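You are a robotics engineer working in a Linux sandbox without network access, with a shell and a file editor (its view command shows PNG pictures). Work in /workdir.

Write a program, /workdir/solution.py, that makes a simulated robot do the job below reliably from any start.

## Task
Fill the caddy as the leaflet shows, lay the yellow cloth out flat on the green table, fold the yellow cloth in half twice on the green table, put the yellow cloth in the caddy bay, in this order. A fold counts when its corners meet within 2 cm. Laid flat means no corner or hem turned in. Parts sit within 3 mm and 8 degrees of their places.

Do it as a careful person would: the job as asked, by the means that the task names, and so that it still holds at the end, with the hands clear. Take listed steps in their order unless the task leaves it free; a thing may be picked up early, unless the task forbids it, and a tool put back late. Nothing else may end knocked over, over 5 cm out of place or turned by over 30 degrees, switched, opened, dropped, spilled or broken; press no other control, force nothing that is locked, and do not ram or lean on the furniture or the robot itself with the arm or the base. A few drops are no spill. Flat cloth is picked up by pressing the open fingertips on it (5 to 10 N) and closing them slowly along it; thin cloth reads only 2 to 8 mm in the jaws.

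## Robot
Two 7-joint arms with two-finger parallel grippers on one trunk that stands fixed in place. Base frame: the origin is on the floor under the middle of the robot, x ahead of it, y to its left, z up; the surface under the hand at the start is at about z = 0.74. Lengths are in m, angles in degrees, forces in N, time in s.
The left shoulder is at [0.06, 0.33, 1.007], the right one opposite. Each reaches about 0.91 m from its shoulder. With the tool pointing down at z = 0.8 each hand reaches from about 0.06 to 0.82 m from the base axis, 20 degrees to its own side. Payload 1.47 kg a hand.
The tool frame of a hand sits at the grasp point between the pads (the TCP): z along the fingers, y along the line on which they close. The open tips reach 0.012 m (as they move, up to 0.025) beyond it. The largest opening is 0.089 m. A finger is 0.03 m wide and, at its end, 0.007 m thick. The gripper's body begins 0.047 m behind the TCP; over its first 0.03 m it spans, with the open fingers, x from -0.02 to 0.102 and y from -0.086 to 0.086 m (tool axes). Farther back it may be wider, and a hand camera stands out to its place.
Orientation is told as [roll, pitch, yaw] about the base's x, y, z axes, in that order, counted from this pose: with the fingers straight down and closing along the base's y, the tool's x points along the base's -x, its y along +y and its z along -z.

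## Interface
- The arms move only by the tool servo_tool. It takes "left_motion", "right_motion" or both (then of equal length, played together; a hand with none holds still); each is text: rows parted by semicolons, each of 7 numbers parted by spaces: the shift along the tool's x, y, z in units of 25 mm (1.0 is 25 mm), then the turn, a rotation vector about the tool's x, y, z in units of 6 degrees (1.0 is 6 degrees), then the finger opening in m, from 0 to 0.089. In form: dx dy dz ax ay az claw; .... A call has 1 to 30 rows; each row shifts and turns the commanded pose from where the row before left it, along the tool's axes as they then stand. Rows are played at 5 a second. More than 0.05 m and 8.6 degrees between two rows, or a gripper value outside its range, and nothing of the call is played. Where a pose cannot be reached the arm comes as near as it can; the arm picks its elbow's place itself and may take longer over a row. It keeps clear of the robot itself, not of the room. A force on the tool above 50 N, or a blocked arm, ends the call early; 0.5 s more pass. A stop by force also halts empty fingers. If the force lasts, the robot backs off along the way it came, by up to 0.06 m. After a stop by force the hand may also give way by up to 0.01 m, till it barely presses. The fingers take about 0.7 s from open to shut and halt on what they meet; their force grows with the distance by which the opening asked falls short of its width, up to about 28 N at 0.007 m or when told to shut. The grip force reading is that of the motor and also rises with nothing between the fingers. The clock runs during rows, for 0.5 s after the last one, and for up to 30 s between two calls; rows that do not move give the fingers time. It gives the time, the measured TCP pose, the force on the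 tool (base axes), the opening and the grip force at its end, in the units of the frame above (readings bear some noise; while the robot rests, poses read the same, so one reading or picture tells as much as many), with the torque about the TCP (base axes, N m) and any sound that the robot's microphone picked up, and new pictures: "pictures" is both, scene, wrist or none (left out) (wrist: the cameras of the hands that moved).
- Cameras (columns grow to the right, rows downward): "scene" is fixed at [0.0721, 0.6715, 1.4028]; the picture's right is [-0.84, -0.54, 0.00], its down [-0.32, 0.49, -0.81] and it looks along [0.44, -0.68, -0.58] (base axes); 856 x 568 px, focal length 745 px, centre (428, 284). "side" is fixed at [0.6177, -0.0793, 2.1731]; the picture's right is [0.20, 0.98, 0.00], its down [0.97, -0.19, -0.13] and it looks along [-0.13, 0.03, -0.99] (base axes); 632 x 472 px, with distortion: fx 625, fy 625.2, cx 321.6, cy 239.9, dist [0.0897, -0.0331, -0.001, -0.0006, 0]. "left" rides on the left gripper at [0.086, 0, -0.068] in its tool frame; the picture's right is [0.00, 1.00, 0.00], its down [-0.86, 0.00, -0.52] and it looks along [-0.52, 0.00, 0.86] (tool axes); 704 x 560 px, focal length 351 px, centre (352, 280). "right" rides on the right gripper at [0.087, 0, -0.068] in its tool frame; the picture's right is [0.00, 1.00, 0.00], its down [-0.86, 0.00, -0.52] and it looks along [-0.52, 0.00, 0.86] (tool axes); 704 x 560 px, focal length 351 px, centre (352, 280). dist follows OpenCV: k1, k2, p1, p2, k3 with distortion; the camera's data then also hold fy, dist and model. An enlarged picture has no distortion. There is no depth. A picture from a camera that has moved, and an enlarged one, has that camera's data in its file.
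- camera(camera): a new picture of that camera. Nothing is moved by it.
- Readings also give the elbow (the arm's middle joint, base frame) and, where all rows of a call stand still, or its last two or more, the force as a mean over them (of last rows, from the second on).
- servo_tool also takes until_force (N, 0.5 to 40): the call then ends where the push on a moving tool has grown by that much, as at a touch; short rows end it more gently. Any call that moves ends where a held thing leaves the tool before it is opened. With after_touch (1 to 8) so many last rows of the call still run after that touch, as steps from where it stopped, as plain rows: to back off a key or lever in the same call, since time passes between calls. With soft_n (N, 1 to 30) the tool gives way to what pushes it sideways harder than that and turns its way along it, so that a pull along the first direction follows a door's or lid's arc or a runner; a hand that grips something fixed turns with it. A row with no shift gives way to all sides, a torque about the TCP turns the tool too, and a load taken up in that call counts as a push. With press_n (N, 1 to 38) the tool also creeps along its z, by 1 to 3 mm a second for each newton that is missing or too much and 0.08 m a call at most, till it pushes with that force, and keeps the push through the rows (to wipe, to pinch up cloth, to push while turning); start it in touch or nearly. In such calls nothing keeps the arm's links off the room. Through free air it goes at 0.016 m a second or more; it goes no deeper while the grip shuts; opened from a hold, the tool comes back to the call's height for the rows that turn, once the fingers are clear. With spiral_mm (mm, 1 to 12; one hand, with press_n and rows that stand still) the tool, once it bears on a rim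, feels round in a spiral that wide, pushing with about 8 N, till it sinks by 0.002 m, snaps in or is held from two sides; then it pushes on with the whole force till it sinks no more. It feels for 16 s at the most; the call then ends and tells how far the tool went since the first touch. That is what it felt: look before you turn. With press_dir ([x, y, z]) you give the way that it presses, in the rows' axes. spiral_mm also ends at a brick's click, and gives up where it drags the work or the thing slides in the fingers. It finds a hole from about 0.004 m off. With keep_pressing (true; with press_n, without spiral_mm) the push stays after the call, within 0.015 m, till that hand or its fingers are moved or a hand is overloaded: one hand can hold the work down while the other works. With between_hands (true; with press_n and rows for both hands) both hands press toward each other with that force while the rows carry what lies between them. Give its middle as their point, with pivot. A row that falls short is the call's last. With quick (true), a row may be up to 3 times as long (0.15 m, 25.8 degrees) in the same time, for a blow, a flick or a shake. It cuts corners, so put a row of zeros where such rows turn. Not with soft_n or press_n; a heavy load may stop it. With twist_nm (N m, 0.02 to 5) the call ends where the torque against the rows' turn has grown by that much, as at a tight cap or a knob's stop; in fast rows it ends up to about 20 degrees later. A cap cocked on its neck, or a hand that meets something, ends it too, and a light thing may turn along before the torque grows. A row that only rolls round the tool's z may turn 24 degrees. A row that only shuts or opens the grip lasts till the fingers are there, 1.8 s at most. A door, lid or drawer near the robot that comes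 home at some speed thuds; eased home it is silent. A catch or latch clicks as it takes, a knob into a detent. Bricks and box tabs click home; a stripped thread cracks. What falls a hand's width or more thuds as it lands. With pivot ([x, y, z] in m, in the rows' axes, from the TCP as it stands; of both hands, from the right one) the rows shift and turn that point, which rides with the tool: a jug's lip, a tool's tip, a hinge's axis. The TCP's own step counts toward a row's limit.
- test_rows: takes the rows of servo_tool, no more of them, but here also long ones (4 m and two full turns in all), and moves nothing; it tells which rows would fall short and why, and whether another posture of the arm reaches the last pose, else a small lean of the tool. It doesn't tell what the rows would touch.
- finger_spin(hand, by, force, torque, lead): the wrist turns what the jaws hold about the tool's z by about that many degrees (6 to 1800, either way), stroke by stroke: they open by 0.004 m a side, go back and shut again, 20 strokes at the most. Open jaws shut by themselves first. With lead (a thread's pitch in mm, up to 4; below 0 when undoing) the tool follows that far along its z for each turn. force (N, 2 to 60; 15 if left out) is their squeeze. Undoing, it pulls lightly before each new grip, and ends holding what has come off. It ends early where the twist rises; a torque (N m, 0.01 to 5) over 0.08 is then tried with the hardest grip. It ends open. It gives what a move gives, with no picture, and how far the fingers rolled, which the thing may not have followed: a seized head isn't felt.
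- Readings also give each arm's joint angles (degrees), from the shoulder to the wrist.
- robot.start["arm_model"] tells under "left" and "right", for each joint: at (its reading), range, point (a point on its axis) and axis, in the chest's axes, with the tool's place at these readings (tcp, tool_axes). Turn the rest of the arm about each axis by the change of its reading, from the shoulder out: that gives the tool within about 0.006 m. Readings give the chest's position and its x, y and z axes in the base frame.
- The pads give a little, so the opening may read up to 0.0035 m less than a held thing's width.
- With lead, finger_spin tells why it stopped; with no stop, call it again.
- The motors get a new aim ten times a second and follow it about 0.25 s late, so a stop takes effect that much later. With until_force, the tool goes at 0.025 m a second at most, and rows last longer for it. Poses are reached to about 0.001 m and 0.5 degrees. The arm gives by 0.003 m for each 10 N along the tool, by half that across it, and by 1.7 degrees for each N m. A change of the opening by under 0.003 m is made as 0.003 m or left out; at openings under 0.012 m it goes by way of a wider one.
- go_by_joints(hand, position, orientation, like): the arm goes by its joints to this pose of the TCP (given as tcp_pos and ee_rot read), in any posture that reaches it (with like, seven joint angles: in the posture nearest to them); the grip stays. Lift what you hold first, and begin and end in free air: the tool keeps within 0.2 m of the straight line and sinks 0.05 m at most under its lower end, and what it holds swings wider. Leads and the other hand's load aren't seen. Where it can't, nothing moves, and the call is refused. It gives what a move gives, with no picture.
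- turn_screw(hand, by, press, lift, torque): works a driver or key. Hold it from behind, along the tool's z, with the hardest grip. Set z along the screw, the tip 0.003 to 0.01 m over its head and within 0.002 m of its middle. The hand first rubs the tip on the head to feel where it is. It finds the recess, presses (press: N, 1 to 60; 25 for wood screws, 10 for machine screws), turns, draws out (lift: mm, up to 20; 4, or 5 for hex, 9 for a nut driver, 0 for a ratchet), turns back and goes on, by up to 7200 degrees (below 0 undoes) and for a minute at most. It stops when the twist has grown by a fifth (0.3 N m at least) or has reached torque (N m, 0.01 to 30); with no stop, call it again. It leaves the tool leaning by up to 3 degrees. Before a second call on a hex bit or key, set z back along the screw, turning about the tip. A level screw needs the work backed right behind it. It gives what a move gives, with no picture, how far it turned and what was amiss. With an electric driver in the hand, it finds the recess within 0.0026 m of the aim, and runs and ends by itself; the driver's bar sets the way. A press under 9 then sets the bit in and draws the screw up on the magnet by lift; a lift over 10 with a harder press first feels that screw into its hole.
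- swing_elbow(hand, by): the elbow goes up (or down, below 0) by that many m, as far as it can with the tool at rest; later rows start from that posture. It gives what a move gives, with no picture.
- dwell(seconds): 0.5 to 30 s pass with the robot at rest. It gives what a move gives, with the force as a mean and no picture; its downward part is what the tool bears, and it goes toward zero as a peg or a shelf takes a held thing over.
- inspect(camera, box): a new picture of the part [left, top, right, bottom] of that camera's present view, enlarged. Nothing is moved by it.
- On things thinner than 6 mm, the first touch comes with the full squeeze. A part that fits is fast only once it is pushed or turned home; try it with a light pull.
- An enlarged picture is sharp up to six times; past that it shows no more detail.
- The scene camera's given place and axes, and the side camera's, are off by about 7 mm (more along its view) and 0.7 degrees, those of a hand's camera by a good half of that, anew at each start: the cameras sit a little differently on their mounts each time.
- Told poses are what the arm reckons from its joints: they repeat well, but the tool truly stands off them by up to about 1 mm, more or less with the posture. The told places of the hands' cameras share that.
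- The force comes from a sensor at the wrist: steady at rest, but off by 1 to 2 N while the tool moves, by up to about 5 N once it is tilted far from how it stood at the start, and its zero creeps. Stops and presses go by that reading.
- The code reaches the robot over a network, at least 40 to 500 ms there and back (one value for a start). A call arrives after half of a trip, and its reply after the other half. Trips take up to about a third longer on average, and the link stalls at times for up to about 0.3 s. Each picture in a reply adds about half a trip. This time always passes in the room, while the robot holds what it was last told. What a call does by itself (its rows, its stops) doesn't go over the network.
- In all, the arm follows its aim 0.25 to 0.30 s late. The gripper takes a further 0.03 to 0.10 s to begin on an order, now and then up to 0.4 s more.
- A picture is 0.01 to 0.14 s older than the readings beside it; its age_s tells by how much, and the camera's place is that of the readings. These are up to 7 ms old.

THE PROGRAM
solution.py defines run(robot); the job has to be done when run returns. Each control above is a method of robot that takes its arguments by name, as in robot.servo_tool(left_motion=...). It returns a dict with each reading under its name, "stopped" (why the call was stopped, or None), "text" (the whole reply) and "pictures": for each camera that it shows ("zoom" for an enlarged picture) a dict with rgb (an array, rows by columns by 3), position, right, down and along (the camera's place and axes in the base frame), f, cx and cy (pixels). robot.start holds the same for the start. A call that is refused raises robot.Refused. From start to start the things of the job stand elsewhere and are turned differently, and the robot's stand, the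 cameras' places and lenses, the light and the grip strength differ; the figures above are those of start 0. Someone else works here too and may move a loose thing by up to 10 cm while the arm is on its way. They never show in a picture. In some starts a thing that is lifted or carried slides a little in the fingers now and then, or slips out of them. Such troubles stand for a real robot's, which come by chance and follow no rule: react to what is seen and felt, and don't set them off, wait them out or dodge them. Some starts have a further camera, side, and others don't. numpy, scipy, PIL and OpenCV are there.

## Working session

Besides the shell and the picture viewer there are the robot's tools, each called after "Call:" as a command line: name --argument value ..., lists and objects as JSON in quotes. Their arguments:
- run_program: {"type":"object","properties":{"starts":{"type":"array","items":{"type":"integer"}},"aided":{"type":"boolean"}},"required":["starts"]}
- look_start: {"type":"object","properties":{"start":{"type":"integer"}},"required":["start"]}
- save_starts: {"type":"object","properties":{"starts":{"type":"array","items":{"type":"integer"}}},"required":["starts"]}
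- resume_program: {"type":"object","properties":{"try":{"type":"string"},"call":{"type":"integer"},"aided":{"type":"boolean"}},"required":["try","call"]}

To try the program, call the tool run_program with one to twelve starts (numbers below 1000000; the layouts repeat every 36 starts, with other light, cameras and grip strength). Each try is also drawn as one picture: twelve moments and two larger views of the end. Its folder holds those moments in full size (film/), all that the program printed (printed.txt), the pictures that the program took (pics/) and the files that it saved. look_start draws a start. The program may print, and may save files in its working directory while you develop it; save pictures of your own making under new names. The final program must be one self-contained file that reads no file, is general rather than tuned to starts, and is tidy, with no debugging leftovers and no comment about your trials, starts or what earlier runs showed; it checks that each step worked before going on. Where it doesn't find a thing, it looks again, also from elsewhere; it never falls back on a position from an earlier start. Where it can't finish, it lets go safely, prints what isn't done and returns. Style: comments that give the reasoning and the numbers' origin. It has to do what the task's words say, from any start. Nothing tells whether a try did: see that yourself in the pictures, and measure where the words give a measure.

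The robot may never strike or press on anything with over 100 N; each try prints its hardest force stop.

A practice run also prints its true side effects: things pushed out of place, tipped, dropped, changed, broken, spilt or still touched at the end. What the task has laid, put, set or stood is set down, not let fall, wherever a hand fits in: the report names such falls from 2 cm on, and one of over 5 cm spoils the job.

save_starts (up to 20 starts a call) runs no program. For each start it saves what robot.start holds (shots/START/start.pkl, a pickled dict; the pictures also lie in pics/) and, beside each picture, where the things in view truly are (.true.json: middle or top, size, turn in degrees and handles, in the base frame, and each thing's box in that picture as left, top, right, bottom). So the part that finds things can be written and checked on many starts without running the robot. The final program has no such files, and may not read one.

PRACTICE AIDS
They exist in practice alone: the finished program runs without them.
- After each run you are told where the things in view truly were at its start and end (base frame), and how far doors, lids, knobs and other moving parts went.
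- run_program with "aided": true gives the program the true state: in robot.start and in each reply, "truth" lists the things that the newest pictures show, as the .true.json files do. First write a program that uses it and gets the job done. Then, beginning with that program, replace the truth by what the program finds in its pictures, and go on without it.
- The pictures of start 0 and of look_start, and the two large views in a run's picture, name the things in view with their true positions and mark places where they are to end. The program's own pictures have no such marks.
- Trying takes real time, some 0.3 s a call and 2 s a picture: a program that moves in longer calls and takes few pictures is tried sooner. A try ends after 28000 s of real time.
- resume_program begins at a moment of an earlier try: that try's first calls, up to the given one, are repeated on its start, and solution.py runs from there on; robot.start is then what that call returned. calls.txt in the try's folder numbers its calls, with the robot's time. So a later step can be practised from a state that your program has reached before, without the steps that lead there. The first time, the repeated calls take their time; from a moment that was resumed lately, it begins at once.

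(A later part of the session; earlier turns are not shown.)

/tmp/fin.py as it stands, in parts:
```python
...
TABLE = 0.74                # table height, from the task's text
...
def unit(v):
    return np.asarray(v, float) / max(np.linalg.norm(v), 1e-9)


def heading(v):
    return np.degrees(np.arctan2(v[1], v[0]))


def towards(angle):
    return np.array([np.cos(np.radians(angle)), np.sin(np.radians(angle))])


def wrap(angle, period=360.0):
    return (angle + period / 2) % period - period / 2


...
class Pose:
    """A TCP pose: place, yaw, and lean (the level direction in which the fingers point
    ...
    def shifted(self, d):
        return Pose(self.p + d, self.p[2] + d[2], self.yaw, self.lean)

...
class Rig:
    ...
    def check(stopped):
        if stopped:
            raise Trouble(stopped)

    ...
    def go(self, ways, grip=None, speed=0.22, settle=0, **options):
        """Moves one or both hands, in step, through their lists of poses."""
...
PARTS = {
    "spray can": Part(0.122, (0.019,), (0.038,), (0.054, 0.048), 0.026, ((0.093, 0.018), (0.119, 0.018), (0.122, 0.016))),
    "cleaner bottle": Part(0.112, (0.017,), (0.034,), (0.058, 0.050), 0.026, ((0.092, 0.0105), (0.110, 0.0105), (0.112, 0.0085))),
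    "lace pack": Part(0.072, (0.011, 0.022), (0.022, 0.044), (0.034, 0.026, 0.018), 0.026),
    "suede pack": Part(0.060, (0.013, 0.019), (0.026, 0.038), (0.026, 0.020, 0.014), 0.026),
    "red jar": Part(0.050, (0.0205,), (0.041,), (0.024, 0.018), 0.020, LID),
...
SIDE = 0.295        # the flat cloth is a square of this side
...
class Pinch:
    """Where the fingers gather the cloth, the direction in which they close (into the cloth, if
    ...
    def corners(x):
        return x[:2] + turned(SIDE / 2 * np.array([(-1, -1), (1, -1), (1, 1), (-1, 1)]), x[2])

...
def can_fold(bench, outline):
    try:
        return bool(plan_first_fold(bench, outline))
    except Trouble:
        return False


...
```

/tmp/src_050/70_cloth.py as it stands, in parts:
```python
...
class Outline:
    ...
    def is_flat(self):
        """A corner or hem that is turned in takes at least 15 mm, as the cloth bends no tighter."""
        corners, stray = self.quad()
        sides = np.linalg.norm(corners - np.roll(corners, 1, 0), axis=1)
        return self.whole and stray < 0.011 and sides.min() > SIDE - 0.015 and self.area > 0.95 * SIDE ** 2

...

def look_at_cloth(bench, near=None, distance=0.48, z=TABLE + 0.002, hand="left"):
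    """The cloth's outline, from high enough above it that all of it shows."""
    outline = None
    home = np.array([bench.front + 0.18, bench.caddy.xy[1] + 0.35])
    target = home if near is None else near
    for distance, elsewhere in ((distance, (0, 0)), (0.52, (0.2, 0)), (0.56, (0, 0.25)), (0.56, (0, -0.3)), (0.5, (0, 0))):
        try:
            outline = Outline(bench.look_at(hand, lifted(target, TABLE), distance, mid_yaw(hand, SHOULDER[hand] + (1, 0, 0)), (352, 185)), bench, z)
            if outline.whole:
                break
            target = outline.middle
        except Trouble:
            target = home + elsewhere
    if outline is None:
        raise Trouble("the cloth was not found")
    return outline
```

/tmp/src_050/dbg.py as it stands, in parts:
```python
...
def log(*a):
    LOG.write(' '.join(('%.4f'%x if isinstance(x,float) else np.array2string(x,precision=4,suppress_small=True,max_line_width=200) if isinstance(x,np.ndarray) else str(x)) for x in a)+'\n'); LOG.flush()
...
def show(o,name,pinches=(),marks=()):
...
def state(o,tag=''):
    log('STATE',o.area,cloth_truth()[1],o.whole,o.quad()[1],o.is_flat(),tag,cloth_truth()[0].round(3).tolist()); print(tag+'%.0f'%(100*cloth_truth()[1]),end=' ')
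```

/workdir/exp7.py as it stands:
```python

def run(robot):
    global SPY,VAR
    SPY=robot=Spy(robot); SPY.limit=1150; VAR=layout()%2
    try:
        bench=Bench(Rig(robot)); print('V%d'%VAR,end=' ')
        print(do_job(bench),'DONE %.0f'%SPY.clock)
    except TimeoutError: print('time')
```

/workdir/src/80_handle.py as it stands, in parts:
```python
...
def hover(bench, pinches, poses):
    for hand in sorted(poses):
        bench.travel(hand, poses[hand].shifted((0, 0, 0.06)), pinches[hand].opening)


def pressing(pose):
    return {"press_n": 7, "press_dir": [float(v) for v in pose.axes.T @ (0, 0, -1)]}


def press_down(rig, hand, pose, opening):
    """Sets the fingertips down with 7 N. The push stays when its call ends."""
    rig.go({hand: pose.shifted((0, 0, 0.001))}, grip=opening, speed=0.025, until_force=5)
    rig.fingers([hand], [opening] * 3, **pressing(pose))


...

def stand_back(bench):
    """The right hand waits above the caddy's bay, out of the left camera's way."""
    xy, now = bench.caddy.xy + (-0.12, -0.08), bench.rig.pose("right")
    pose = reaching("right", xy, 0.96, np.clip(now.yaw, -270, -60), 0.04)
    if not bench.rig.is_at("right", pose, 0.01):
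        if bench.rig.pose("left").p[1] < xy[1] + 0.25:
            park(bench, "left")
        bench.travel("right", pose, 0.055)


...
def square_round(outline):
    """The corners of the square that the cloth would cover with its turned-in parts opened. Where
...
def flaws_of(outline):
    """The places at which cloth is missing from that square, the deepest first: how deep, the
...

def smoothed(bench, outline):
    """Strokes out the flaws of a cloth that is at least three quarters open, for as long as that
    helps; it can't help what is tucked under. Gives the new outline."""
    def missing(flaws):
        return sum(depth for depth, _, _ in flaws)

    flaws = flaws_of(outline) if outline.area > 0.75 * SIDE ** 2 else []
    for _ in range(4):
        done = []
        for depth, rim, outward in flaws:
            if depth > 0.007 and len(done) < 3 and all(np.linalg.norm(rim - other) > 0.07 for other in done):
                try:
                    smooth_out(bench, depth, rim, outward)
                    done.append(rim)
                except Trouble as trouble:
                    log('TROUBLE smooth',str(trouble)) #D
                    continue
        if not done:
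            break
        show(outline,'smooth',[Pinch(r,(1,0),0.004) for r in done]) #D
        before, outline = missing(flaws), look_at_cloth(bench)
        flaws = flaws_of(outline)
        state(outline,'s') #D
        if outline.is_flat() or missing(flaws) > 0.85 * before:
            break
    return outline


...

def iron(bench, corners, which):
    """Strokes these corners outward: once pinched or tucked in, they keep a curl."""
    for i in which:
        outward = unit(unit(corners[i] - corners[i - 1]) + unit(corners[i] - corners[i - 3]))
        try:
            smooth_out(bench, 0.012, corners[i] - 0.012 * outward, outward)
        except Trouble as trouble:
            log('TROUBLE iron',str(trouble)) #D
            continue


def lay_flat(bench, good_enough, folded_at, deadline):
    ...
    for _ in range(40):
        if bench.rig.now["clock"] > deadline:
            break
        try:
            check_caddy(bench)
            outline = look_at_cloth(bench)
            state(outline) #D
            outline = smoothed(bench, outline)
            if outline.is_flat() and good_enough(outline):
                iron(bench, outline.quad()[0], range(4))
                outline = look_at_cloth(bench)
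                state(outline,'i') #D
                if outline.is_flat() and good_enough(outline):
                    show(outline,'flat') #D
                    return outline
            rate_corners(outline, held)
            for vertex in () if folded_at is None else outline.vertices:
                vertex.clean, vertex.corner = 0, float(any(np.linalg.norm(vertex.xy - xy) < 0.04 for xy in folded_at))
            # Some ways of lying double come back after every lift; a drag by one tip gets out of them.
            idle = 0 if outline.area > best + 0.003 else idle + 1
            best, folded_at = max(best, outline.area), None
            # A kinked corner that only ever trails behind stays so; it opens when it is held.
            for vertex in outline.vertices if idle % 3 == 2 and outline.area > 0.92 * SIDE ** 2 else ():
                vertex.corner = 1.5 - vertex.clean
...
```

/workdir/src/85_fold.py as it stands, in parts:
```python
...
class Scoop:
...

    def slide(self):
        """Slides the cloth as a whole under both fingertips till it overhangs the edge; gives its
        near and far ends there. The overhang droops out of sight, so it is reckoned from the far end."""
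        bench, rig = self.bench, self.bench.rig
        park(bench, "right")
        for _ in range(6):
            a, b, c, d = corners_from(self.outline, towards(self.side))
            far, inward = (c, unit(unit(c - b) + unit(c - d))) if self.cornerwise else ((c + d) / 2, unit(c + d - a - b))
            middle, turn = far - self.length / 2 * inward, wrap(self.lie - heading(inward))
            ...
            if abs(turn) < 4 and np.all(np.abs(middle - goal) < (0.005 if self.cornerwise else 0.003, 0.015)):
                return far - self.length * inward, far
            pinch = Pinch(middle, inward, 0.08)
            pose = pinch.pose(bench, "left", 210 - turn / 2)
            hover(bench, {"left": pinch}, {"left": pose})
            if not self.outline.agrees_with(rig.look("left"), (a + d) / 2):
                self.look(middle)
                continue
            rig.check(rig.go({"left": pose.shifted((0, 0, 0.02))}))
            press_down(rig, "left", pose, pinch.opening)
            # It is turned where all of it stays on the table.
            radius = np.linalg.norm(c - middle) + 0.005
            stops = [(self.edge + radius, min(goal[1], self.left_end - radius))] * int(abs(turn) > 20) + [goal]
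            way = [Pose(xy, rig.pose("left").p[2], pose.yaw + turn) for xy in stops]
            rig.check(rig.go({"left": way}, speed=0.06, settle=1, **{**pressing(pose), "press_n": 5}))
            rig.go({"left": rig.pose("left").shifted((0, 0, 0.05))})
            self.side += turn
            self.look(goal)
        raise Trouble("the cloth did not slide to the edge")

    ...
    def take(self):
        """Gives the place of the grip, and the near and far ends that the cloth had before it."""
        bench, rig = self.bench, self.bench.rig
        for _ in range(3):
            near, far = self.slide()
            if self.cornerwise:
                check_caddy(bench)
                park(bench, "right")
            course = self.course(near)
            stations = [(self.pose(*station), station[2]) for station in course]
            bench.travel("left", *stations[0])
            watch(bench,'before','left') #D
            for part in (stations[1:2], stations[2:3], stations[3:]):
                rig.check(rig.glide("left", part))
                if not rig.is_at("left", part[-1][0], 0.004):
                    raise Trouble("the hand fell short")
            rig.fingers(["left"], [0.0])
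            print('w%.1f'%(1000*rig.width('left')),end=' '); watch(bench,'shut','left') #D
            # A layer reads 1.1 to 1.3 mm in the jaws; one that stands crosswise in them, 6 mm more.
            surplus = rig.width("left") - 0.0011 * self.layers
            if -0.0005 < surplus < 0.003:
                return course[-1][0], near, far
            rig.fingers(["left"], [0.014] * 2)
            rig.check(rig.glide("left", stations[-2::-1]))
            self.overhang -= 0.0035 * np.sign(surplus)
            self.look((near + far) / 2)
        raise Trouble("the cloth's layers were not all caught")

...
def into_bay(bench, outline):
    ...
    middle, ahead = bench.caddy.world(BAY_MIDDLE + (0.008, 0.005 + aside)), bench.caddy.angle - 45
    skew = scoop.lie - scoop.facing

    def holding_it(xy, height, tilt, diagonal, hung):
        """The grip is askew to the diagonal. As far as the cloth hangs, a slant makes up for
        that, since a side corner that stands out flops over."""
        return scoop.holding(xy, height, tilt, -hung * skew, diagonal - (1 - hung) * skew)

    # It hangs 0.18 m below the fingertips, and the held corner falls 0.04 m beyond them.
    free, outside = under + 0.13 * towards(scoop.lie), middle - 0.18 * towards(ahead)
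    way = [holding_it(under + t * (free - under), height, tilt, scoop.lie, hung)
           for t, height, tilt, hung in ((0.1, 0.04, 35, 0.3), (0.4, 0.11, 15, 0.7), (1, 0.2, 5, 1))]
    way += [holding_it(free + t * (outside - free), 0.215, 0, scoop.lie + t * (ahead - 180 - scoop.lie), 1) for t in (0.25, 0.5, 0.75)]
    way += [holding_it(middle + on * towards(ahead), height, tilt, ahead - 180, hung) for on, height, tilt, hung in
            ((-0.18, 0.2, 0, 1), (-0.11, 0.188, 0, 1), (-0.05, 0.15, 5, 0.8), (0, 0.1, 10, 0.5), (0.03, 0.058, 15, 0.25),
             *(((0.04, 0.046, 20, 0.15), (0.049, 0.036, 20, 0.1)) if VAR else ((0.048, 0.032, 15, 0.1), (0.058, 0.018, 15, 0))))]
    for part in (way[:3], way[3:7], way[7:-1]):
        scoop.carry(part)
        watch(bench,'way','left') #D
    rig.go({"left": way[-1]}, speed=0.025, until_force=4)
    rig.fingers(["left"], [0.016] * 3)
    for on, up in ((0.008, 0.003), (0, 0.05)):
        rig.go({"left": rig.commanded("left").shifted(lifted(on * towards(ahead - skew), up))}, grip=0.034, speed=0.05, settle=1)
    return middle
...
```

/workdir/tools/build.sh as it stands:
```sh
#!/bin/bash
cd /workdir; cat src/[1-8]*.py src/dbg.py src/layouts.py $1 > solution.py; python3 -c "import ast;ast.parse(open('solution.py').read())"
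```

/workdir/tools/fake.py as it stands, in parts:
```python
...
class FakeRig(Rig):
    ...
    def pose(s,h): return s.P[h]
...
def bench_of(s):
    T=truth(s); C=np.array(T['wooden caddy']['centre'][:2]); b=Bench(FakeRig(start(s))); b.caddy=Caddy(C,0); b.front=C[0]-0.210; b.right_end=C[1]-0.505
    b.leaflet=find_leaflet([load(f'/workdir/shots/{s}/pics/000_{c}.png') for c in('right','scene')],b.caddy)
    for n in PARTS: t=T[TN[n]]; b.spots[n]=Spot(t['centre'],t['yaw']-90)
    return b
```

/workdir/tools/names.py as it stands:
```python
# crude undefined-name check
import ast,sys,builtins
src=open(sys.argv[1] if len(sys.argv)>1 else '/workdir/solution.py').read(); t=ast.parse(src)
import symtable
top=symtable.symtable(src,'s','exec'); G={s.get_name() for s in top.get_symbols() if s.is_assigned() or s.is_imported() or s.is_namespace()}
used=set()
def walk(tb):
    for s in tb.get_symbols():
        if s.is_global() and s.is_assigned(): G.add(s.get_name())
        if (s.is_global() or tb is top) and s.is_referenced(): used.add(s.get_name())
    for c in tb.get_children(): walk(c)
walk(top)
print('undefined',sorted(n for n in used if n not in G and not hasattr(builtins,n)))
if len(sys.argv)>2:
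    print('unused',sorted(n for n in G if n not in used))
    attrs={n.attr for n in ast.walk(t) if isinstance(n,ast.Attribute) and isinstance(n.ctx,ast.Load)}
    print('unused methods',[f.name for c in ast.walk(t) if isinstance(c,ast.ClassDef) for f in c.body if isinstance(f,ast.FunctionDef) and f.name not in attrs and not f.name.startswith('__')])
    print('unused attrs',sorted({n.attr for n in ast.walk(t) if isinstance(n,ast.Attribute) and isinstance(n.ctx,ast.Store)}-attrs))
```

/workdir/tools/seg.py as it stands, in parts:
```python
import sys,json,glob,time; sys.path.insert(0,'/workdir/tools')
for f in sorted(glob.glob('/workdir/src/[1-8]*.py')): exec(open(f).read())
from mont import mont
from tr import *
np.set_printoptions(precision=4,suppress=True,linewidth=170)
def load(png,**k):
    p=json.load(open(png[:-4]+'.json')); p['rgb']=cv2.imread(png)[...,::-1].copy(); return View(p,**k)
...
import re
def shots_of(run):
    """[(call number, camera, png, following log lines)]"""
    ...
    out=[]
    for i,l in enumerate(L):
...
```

```bash
cd /workdir && cat /tmp/k5.py; cat src/layouts.py | cut -c1-300
```

```text
import sys
exec(open('/workdir/tools/fake.py').read())
def watch(*a): pass
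def check_caddy(b): pass
def release(*a): pass
def check_grip(*a): pass
FakeRig.fingers=lambda *a,**k:None
WAY=[]
VAR=0
import types
def fake_init(old):
    def f(s,b,o,c):
        global corners_from
        corners_from=lambda o,d:np.array([(0,0),(0,.148),(.295,.148),(.295,0)]) if not c else np.array([(0,0),(0,.148),(.148,.148),(.148,0)])
        old(s,b,o,c)
    return f
Scoop.__init__=fake_init(Scoop.__init__)
INFO=[]
def tk(s):
    near=np.array([s.edge-s.overhang,s.y]); co=s.course(near)
    INFO.append('y%.2f s%d e%d'%(s.y-s.bench.caddy.xy[1],s.slant,min(ease(s.bench,s.pose(*c),c[2]) for c in co[:3])))
    return co[-1][0],near,near+(0.297,0)
Scoop.take=tk
Scoop.carry=lambda s,w,*a:WAY.extend(w)
seen=set()
for s in (eval(sys.argv[2]) if len(sys.argv)>2 else range(36)):
  b=bench_of(s); b.stowed=set(PARTS); b.spots={}; f=b.front; cy=b.caddy.xy[1]
  if (round(f,3),round(cy,3)) in seen: continue
  seen.add((round(f,3),round(cy,3)))
  def path(way): return min(int(min(ease(b,a.mix(c,u),0.014) for u in np.linspace(0,1,6))) for a,c in zip(way,way[1:]))
  b.caddy.xy=b.caddy.xy+eval(sys.argv[1])
  try:
    WAY.clear(); t=time.time(); second_fold(b,None); e1=path(WAY); WAY.clear(); into_bay(b,None); t=time.time()-t
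    print(s,'%.2f %.2f'%(f,cy),e1,path(WAY),WAY[-1].lean.round(),'apart %.2f'%min(arms_apart(b,{'left':p,'right':b.rig.pose('right')}) for p in WAY),'%.1fs'%t,INFO[-2:])
  except Trouble as e: print(s,f,cy,e)
if len(sys.argv)>3:
  old=Scoop.holding
  def h(s,xy,height,tilt,slant,facing=0.0):
    try: p=old(s,xy,height,tilt,slant,facing); print('  ok',np.round(xy,3),height,tilt,round(slant),round(facing),'lean',p.lean.round(),'yaw%.0f'%p.yaw); return p
    except Trouble:
      best=min((stretch_of('left',tipped(xy,height,tilt+m,slant+a,0,facing)),m,a) for m in range(-50,61,5) for a in (-25,-10,0,10))
      print('  FAIL',np.round(xy,3),height,tilt,round(slant),round(facing),best,ease(s.bench,tipped(xy,height,tilt+best[1],slant+best[2],0,facing),0.03)); return tipped(xy,height,tilt,slant,0,facing)
  Scoop.holding=h; into_bay(b,None)
LAYOUTS=[[0.624, -0.269], [0.573, -0.269], [0.367, -0.265], [0.785, -0.209], [0.709, -0.33], [0.695, -0.332], [0.418, -0.271], [0.753, -0.417], [0.507, -0.466], [0.748, -0.237], [0.67, -0.421], [0.655, -0.211], [0.804, -0.425], [0.675, -0.354], [0.661, -0.271], [0.695, -0.181], [0.62, -0.311], [0.50

def layout():
    c=np.array(SPY.truth['black cream jar']['centre'][:2]); return int(np.argmin(np.linalg.norm(np.array(LAYOUTS)-c,axis=1)))
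```

```bash
cd /workdir && cat tools/fake.py | head -50; cat > /tmp/k8.py <<'EOF'
import sys
exec(open('/workdir/tools/fake.py').read())
class O:
    def __init__(s,c): s.c=c
    def quad(s): return s.c,0
def irons(b,corners):
    out=''
    for i in range(4):
        outward = unit(unit(corners[i] - corners[i - 1]) + unit(corners[i] - corners[i - 3]))
        depth,rim=0.012,corners[i]-0.012*outward
        opening = min(2 * depth + 0.05, 0.084)
        stroke = Pinch(rim + (opening / 2 - depth - 0.035) * outward, -outward, opening, -0.0006)
        try: stroke.pose(b,'left',180); out+='+'
        except Trouble: out+='.'
    return out
seen=set()
for s in range(36):
  b=bench_of(s); b.stowed=set(PARTS); b.spots={}; f=b.front; cy=b.caddy.xy[1]
  if (round(f,2),round(cy,1)) in seen: continue
  seen.add((round(f,2),round(cy,1)))
  row=[]
  for dx,dy in product((0.17,0.19,0.21),(0.34,0.37,0.40)):
    c=np.array([f+dx,cy+dy])+SIDE/2*np.array([(-1,-1),(1,-1),(1,1),(-1,1)])
    row.append(irons(b,c)+('F' if can_fold(b,O(c)) else '_'))
  print(s,'%.2f %.2f L%.2f'%(f,cy,b.leaflet.xy[0]-f),*row,flush=True)
EOF
python3 /tmp/k8.py
```

```text
# kinematic stand-in for planning checks
exec(open('/workdir/tools/seg.py').read())
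def err(*a): pass
def log(*a): pass
class R:
    class Refused(Exception): pass
    def __init__(s,st): s.start=st
class FakeRig(Rig):
    def __init__(s,st):
        s.W={h:WIDE for h in SHOULDER}; Rig.__init__(s,R(st)); s.P={h:Rig.pose(s,h) for h in SHOULDER}; s.n=0; s.W={h:WIDE for h in SHOULDER}
    def pose(s,h): return s.P[h]
    def width(s,h): return s.W[h]
    def commanded(s,h): return s.P[h]
    def swing(s,h,p,j): s.P[h]=p; s.now[h+'_joint angles']=j; s.n+=1
    def go(s,ways,grip=None,**k):
        for h,w in ways.items():
            s.P[h]=w[-1] if isinstance(w,list) else w
            if grip is not None: s.W[h]=s.asked[h]=grip
    def look(s,h): return None
def bench_of(s):
    T=truth(s); C=np.array(T['wooden caddy']['centre'][:2]); b=Bench(FakeRig(start(s))); b.caddy=Caddy(C,0); b.front=C[0]-0.210; b.right_end=C[1]-0.505
    b.leaflet=find_leaflet([load(f'/workdir/shots/{s}/pics/000_{c}.png') for c in('right','scene')],b.caddy)
    for n in PARTS: t=T[TN[n]]; b.spots[n]=Spot(t['centre'],t['yaw']-90)
    return b
0 0.27 -0.06 L0.43 ++++F ++++F ++++F ++++F ++++F ++++F ++++F ++++F ++++F
1 0.22 0.09 L0.44 ++++F ++++F ++++F ++++F ++++F ++++F ++++F ++++F ++++F
2 0.32 -0.01 L0.42 ++++F ++++F ++++F ++++F ++++F ++++F ++++F ++++F ++++F
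5 0.37 -0.06 L0.45 ++++F ++++F ++++F ++++F ++++F ++++F ++++F ++++F ++++F
6 0.32 -0.06 L0.42 ++++F ++++F ++++F ++++F ++++F ++++F ++++F ++++F ++++F
16 0.22 -0.01 L0.45 ++++F ++++F ++++F ++++F ++++F ++++F ++++F ++++F ++++F
20 0.32 -0.16 L0.47 ++++F ++++F ++++F ++++F ++++F ++++F ++++F ++++F ++++F
21 0.27 -0.16 L0.42 ++++F ++++F ++++F ++++F ++++F ++++F ++++F ++++F ++++F
22 0.42 -0.31 L0.45 +.++F +.++F +.++F +.++F +.++F +.++F +.++F +.++F +.++F
25 0.37 -0.16 L0.40 ++++F ++++F ++++F ++++F ++++F ++++F ++++F ++++F +.++F
28 0.27 -0.01 L0.42 ++++F ++++F ++++F ++++F ++++F ++++F ++++F ++++F ++++F
31 0.42 -0.06 L0.42 ++++F ++++F ++++F ++++F ++++F ++++F ++++F ++++F ++++F
32 0.42 -0.01 L0.44 ++++F ++++F ++++F ++++F ++++F ++++F ++++F ++++F ++++_
34 0.37 -0.01 L0.46 ++++F ++++F ++++F ++++F ++++F ++++F ++++F ++++F ++++F
```

```bash
cd /workdir && cat > /tmp/curl.py <<'EOF'
import glob,re,numpy as np
rows=[]
for lg in sorted(glob.glob('runs/04[4-9]*/log.txt')+glob.glob('runs/05*/log.txt')):
    flat=None; r=None
    for l in open(lg):
        if not l.startswith('STATE'): continue
        c=np.array(eval(l[l.index('[['):]))
        if ' i [[' in l: flat=c; r=None
        elif l.startswith('STATE F1') and flat is not None:
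            m=flat.mean(0); idx={n:int(np.argmax((flat-m)[:,:2]@d)) for n,d in dict(A=(-1,-1),B=(1,-1),C=(-1,1),D=(1,1)).items()}
            r=dict(run=lg[5:-8],idx=idx,flat=[1000*(flat[idx[n],2]-0.741) for n in 'ABCD'],f1=[1000*(c[idx[n],2]-0.741) for n in 'ABCD']); rows.append(r); flat=None
        elif l.startswith('STATE F2') and r: r['f2']=[1000*(c[r['idx'][n],2]-0.741) for n in 'ABCD']
        elif l.startswith('STATE BAY') and r: r['bay']=[1000*(c[r['idx'][n],2]-0.747) for n in 'ABCD']
f=lambda v:' '.join('%3.0f'%x for x in v) if v else '-'
for r in rows: print('%-12s'%r['run'],f(r['flat']),'|',f(r['f1']),'|',f(r.get('f2')),'|',f(r.get('bay')))
a=np.array([r['flat']+r['f2'] for r in rows if 'f2' in r]); print(a.mean(0).round(1)); print(np.corrcoef(a.T)[5].round(2))
print(np.linalg.lstsq(np.c_[a[:,:4],np.ones(len(a))],a[:,5],rcond=None)[0].round(2))
EOF
python3 /tmp/curl.py
```

```text
048_start0     0  11   0  12 |   3  17   0  14 |   2   4   8   0 |   4   5   9   2
048_start14    0   0   0   7 |   0   1   0   9 |   0   1   7   0 |   0   1   9   2
048_start14    4   2   0  10 |   0   2   6  17 |   0   0   5   1 | -
048_start16   16   4   0   0 |   0   5   5   4 |   1   3   6   5 | -
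048_start22    0  11   0  19 |   1  12   0  23 | - | -
048_start25    0   9   0   0 |   9  13   2   3 |   0   1   5   3 |   2   4   7   6
048_start25    5  12   1   0 |   0  13   2   5 |   0   3   7   2 |   1   8  13  10
048_start29    2   0   0  19 |   0   0   1  22 |   0   1   6   0 |   0   0  22   3
048_start29    0  10  16  10 |   6  13   0  12 | - | -
048_start3     0  10   0  12 |   6  16   5  19 | - | -
048_start3    15   4   7   2 |   0   2   2   8 |   0   0  16   6 |   0   4  19  11
048_start31   17   0   0   0 |   0   7   2   2 |   0   0   2   1 |   0   2   7   5
048_start31    0   5  10   0 |   6  19   0   6 |   2   0  20   0 |   2   4  24   8
048_start32    1   0   0   0 |   0  15   0   1 |   0   2   5   2 |   0   4   8   7
048_start32    0   5  12  10 |   6   7   0  15 | - | -
048_start5     0   6   0  10 |   6  10   6  14 |   0   2   5   6 |   5   4  13   8
048_start8     0   0   0  18 |   5   7   5  23 |   0   1   6   0 |   0   2   5   0
049_start1     6   0   1   0 |   7   0   3   3 |   3   5   3   2 | -
049_start14    0   6   8  10 |   3   0  11   0 |   0   8   2   0 |   7  13   9   0
049_start14    0   0   1   6 |   0   5   3   0 | - | -
049_start16   11   1   1  12 |  14   5   7   0 |   1   3   4   0 | -
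049_start18    0   8   0   4 |   2   0   2   0 |   7  14   2   0 |   9  13   3   0
049_start2     0   0   7  10 |   1   0   9   0 |   6   9   5   0 |   7   9   5   0
049_start2     0   2   8   4 |   2   0  10   0 | - | -
049_start21    1   0   3   0 |   8   6   5   4 |   4 -11   4   2 | -
049_start22    0  15   0   0 |   2   0   2   0 |   0  12   1   0 | -
049_start28    2   0   1  11 |   5   0   5   0 |   0   6   2   0 |   3   5   2   0
049_start29    0  11   0   5 |   0   0   2   0 |  17  16   2   0 |  15  19   1   0
049_start31    0   0   0   9 |   1   0   0   0 | - | -
049_start6     9   7   0  11 |   8   0   2   0 |   0  13   2   0 |   3  13   2   0
050_start14    0   0   0   3 |   2   0   5   0 |   2   6   2   0 |   4   6   3   0
050_start16    0   4   4   0 |   2   0   6   5 |   5  10   1   1 | -
050_start20    0   7   0   4 |   2   0   1   0 |  12  15   1   0 |  12  15   1   0
050_start21    0   1   0   1 |   2   0   6   4 |   6   9   3   1 |  10  12   9   1
050_start22    1  13   0   3 |   5   0   1   0 |   1  14   1   0 |   7  15   3   0
050_start25    1   0   6   2 |   4   2   7   0 |   0   6   2   0 |   8  12   7   3
050_start29    2  12   0  24 |   5   0   1   0 |   6  21   2   0 |  15  27  13   0
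050_start31    0   1   2   0 |   3   0   6   4 |   6  11   2   1 | -
050_start32    0   0   0  16 |   2   1   6   0 |   6   7   1   0 |  26  27  20   0
050_start5     0   0   1  10 |   6   4   3   0 |   0   0   2   0 | -
050_start5     1   6   0   8 |   5   0   0   0 | - | -
051_start37    2  14   6   4 |   5   0   9   7 |   6   9   6   4 |   8  12   7   4
051_start39    0   5   2   8 |   3   0   4   0 |   6  15   5   0 |   8  15   5   0
051_start43    1   9   0   1 |   5   0   2   0 |   8  21   2   0 |   9  21   2   0
051_start46    0   0   4   8 |   2   1   7   0 |   8   9   6   0 |  17  19  17   0
051_start48    0   7   5  19 |   4   0   9   0 |   4  16   2   0 |  15  23  15   0
051_start58    0  15   0   2 |   2   0   2   0 |   4  15   2   0 |  10  21   3   0
051_start60    0  10   0   8 |   2   0   3   0 |   8  18   2   0 | -
051_start60    0   3   0   8 |   0   2   3   0 | - | -
051_start65    0   1   0  10 |   0   0   1   0 |  14  11   1   0 |  15  11   2   0
051_start69    0  10   0   0 |   2   0   3   2 |  10  19   2   0 |  10  18   2   2
051_start71    1   0   0  10 |   3   0   2   0 |   3   8   2   0 |   5  10   2   0
[2.3 4.9 1.6 6.4 3.7 7.7 4.  0.9]
[-0.3   0.54 -0.16  0.12  0.61  1.   -0.47 -0.41]
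[-0.32  0.72 -0.27  0.15  4.39]
```

```bash
cd /workdir && cp -r src /tmp/src_051 && grep -n "CADDY_HALF =" src/*.py && python3 - <<'EOF'
p='src/70_cloth.py'; s=open(p).read()
s=s.replace('''def look_at_cloth(bench, near=None, distance=0.48, z=TABLE + 0.002, hand="left"):
    """The cloth's outline, from high enough above it that all of it shows."""
    outline = None
    home = np.array([bench.front + 0.18, bench.caddy.xy[1] + 0.35])
    target = home if near is None else near
''','''def home(bench):
    """Where the open cloth lies best: the hands reach all of it, and it can be turned round
    without touching the caddy or the leaflet."""
    return np.array([bench.front + 0.18, bench.caddy.xy[1] + 0.365])


def look_at_cloth(bench, near=None, distance=0.48, z=TABLE + 0.002, hand="left"):
    """The cloth's outline, from high enough above it that all of it shows."""
    outline, target = None, home(bench) if near is None else near
''').replace("target = home + elsewhere","target = home(bench) + elsewhere")
open(p,'w').write(s)

p='src/80_handle.py'; s=open(p).read()
s=s.replace('''def stand_back(bench):''','''def slide(rig, pose, stops):
    """Sets the left hand's open fingertips on the cloth at this pose and slides it as a whole
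    by way of these stops, each a place and a turn. The pads grip it better than the table does."""
    rig.check(rig.go({"left": pose.shifted((0, 0, 0.02))}))
    press_down(rig, "left", pose, rig.asked["left"])
    way = [Pose(xy, rig.pose("left").p[2], pose.yaw + turn, pose.lean) for xy, turn in stops]
    rig.check(rig.go({"left": way}, speed=0.06, settle=1, **{**pressing(pose), "press_n": 5}))
    rig.go({"left": rig.pose("left").shifted((0, 0, 0.05))})


def stand_back(bench):''')
s=s.replace('''def smoothed(bench, outline):''','''def squared_up(bench, outline, more=0, slack=1.0):
    """Slides the open cloth home and square to the table, and turns it by so many degrees more.
    Gives its outline there."""
    corners = square_round(outline)
    middle, turn = corners.mean(0), more - wrap(heading(corners[1] - corners[0]), 90)
    if abs(turn) < 10 * slack and np.all(np.abs(middle - home(bench)) < slack * np.array([0.035, 0.07])):
        return outline
    pinch = Pinch(middle, towards(90 - turn / 2), 0.08)
    pose = pinch.pose(bench, "left", 180 - turn / 2)
    hover(bench, {"left": pinch}, {"left": pose})
    slide(bench.rig, pose, [(home(bench), share * turn) for share in np.linspace(0, 1, 2 + int(abs(turn) / 5))])
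    outline = look_at_cloth(bench)
    state(outline,'q' if more else 'c'); show(outline,'turn') #D
    return outline


def smoothed(bench, outline):''')
s=s.replace('''    flaws = flaws_of(outline) if outline.area > 0.75 * SIDE ** 2 else []
    for _ in range(4):''','''    if outline.area < 0.75 * SIDE ** 2:
        return outline
    outline = squared_up(bench, outline)
    flaws = flaws_of(outline)
    for _ in range(4):''')
s=s.replace('''            if outline.is_flat() and good_enough(outline):
                iron(bench, outline.quad()[0], range(4))
                outline = look_at_cloth(bench)
                state(outline,'i') #D
                if outline.is_flat() and good_enough(outline):
                    show(outline,'flat') #D
                    return outline
''','''            if outline.is_flat():
                # The far corners were pinched last and keep a curl of up to 15 mm. A quarter turn
                # takes them to the left, where the folds bring them under the other two.
                outline, held = smoothed(bench, squared_up(bench, outline, 90 if held else 0)), []
            if outline.is_flat():
                iron(bench, outline.quad()[0])
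                outline = squared_up(bench, look_at_cloth(bench), slack=0.6)
                state(outline,'i') #D
                if outline.is_flat() and good_enough(outline):
                    show(outline,'flat') #D
                    return outline
''')
s=s.replace('''def iron(bench, corners, which):
    """Strokes these corners outward: once pinched or tucked in, they keep a curl."""
    for i in which:''','''def iron(bench, corners):
    """Strokes the corners outward: once pinched or tucked in, they keep a curl."""
    for i in range(4):''')
open(p,'w').write(s)

p='src/85_fold.py'; s=open(p).read()
old=s[s.index('            rig.check(rig.go({"left": pose.shifted((0, 0, 0.02))}))\n            press_down(rig, "left", pose, pinch.opening)'):s.index('            self.side += turn')]
s=s.replace(old,'''            # It is turned where all of it stays on the table.
            radius = np.linalg.norm(c - middle) + 0.005
            stops = [(self.edge + radius, min(goal[1], self.left_end - radius))] * int(abs(turn) > 20) + [goal]
            slide(rig, pose, [(xy, turn) for xy in stops])
''')
s=s.replace("def slide(self):","def bring_to_edge(self):").replace("self.slide()","self.bring_to_edge()")
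s=s.replace('''(0.03, 0.058, 15, 0.25),
             *(((0.04, 0.046, 20, 0.15), (0.049, 0.036, 20, 0.1)) if VAR else ((0.048, 0.032, 15, 0.1), (0.058, 0.018, 15, 0))))]''','''(0.03, 0.058, 15, 0.25),
             (0.04, 0.046, 20, 0.15), (0.049, 0.036, 20, 0.1))]''')
s=s.replace('''    # It hangs 0.18 m below the fingertips, and the held corner falls 0.04 m beyond them.
''','''    # It hangs 0.18 m below the fingertips, and the held corner falls 0.04 m beyond them. Lower
    # than 0.03 m, the fingers would bend that corner so sharply that it stayed curled.
''')
open(p,'w').write(s)
EOF
cat exp6.py; grep -n "VAR" src/*.py
```

```text
src/30_caddy.py:7:CADDY_HALF = np.array([0.1545, 0.123])

def run(robot):
    global SPY,VAR
    SPY=robot=Spy(robot); SPY.limit=760; VAR=layout()%2
    try:
        bench=cloth_bench(robot); print('V%d'%VAR,end=' ')
        print(fold_and_stow(bench),'DONE %.0f'%SPY.clock)
        look_at_fold(bench,bench.caddy.world(BAY_MIDDLE),SIDE/2)
    except TimeoutError: print('time')
```

```bash
cd /workdir && sed -i 's/; VAR=layout()%2//; s/global SPY,VAR/global SPY/; s/; print(.V%d.%VAR,end=. .)//' exp6.py exp7.py && sed -i 's/limit=760/limit=720/' exp6.py && tools/build.sh exp6.py && python3 tools/names.py
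```

```text
undefined []
```

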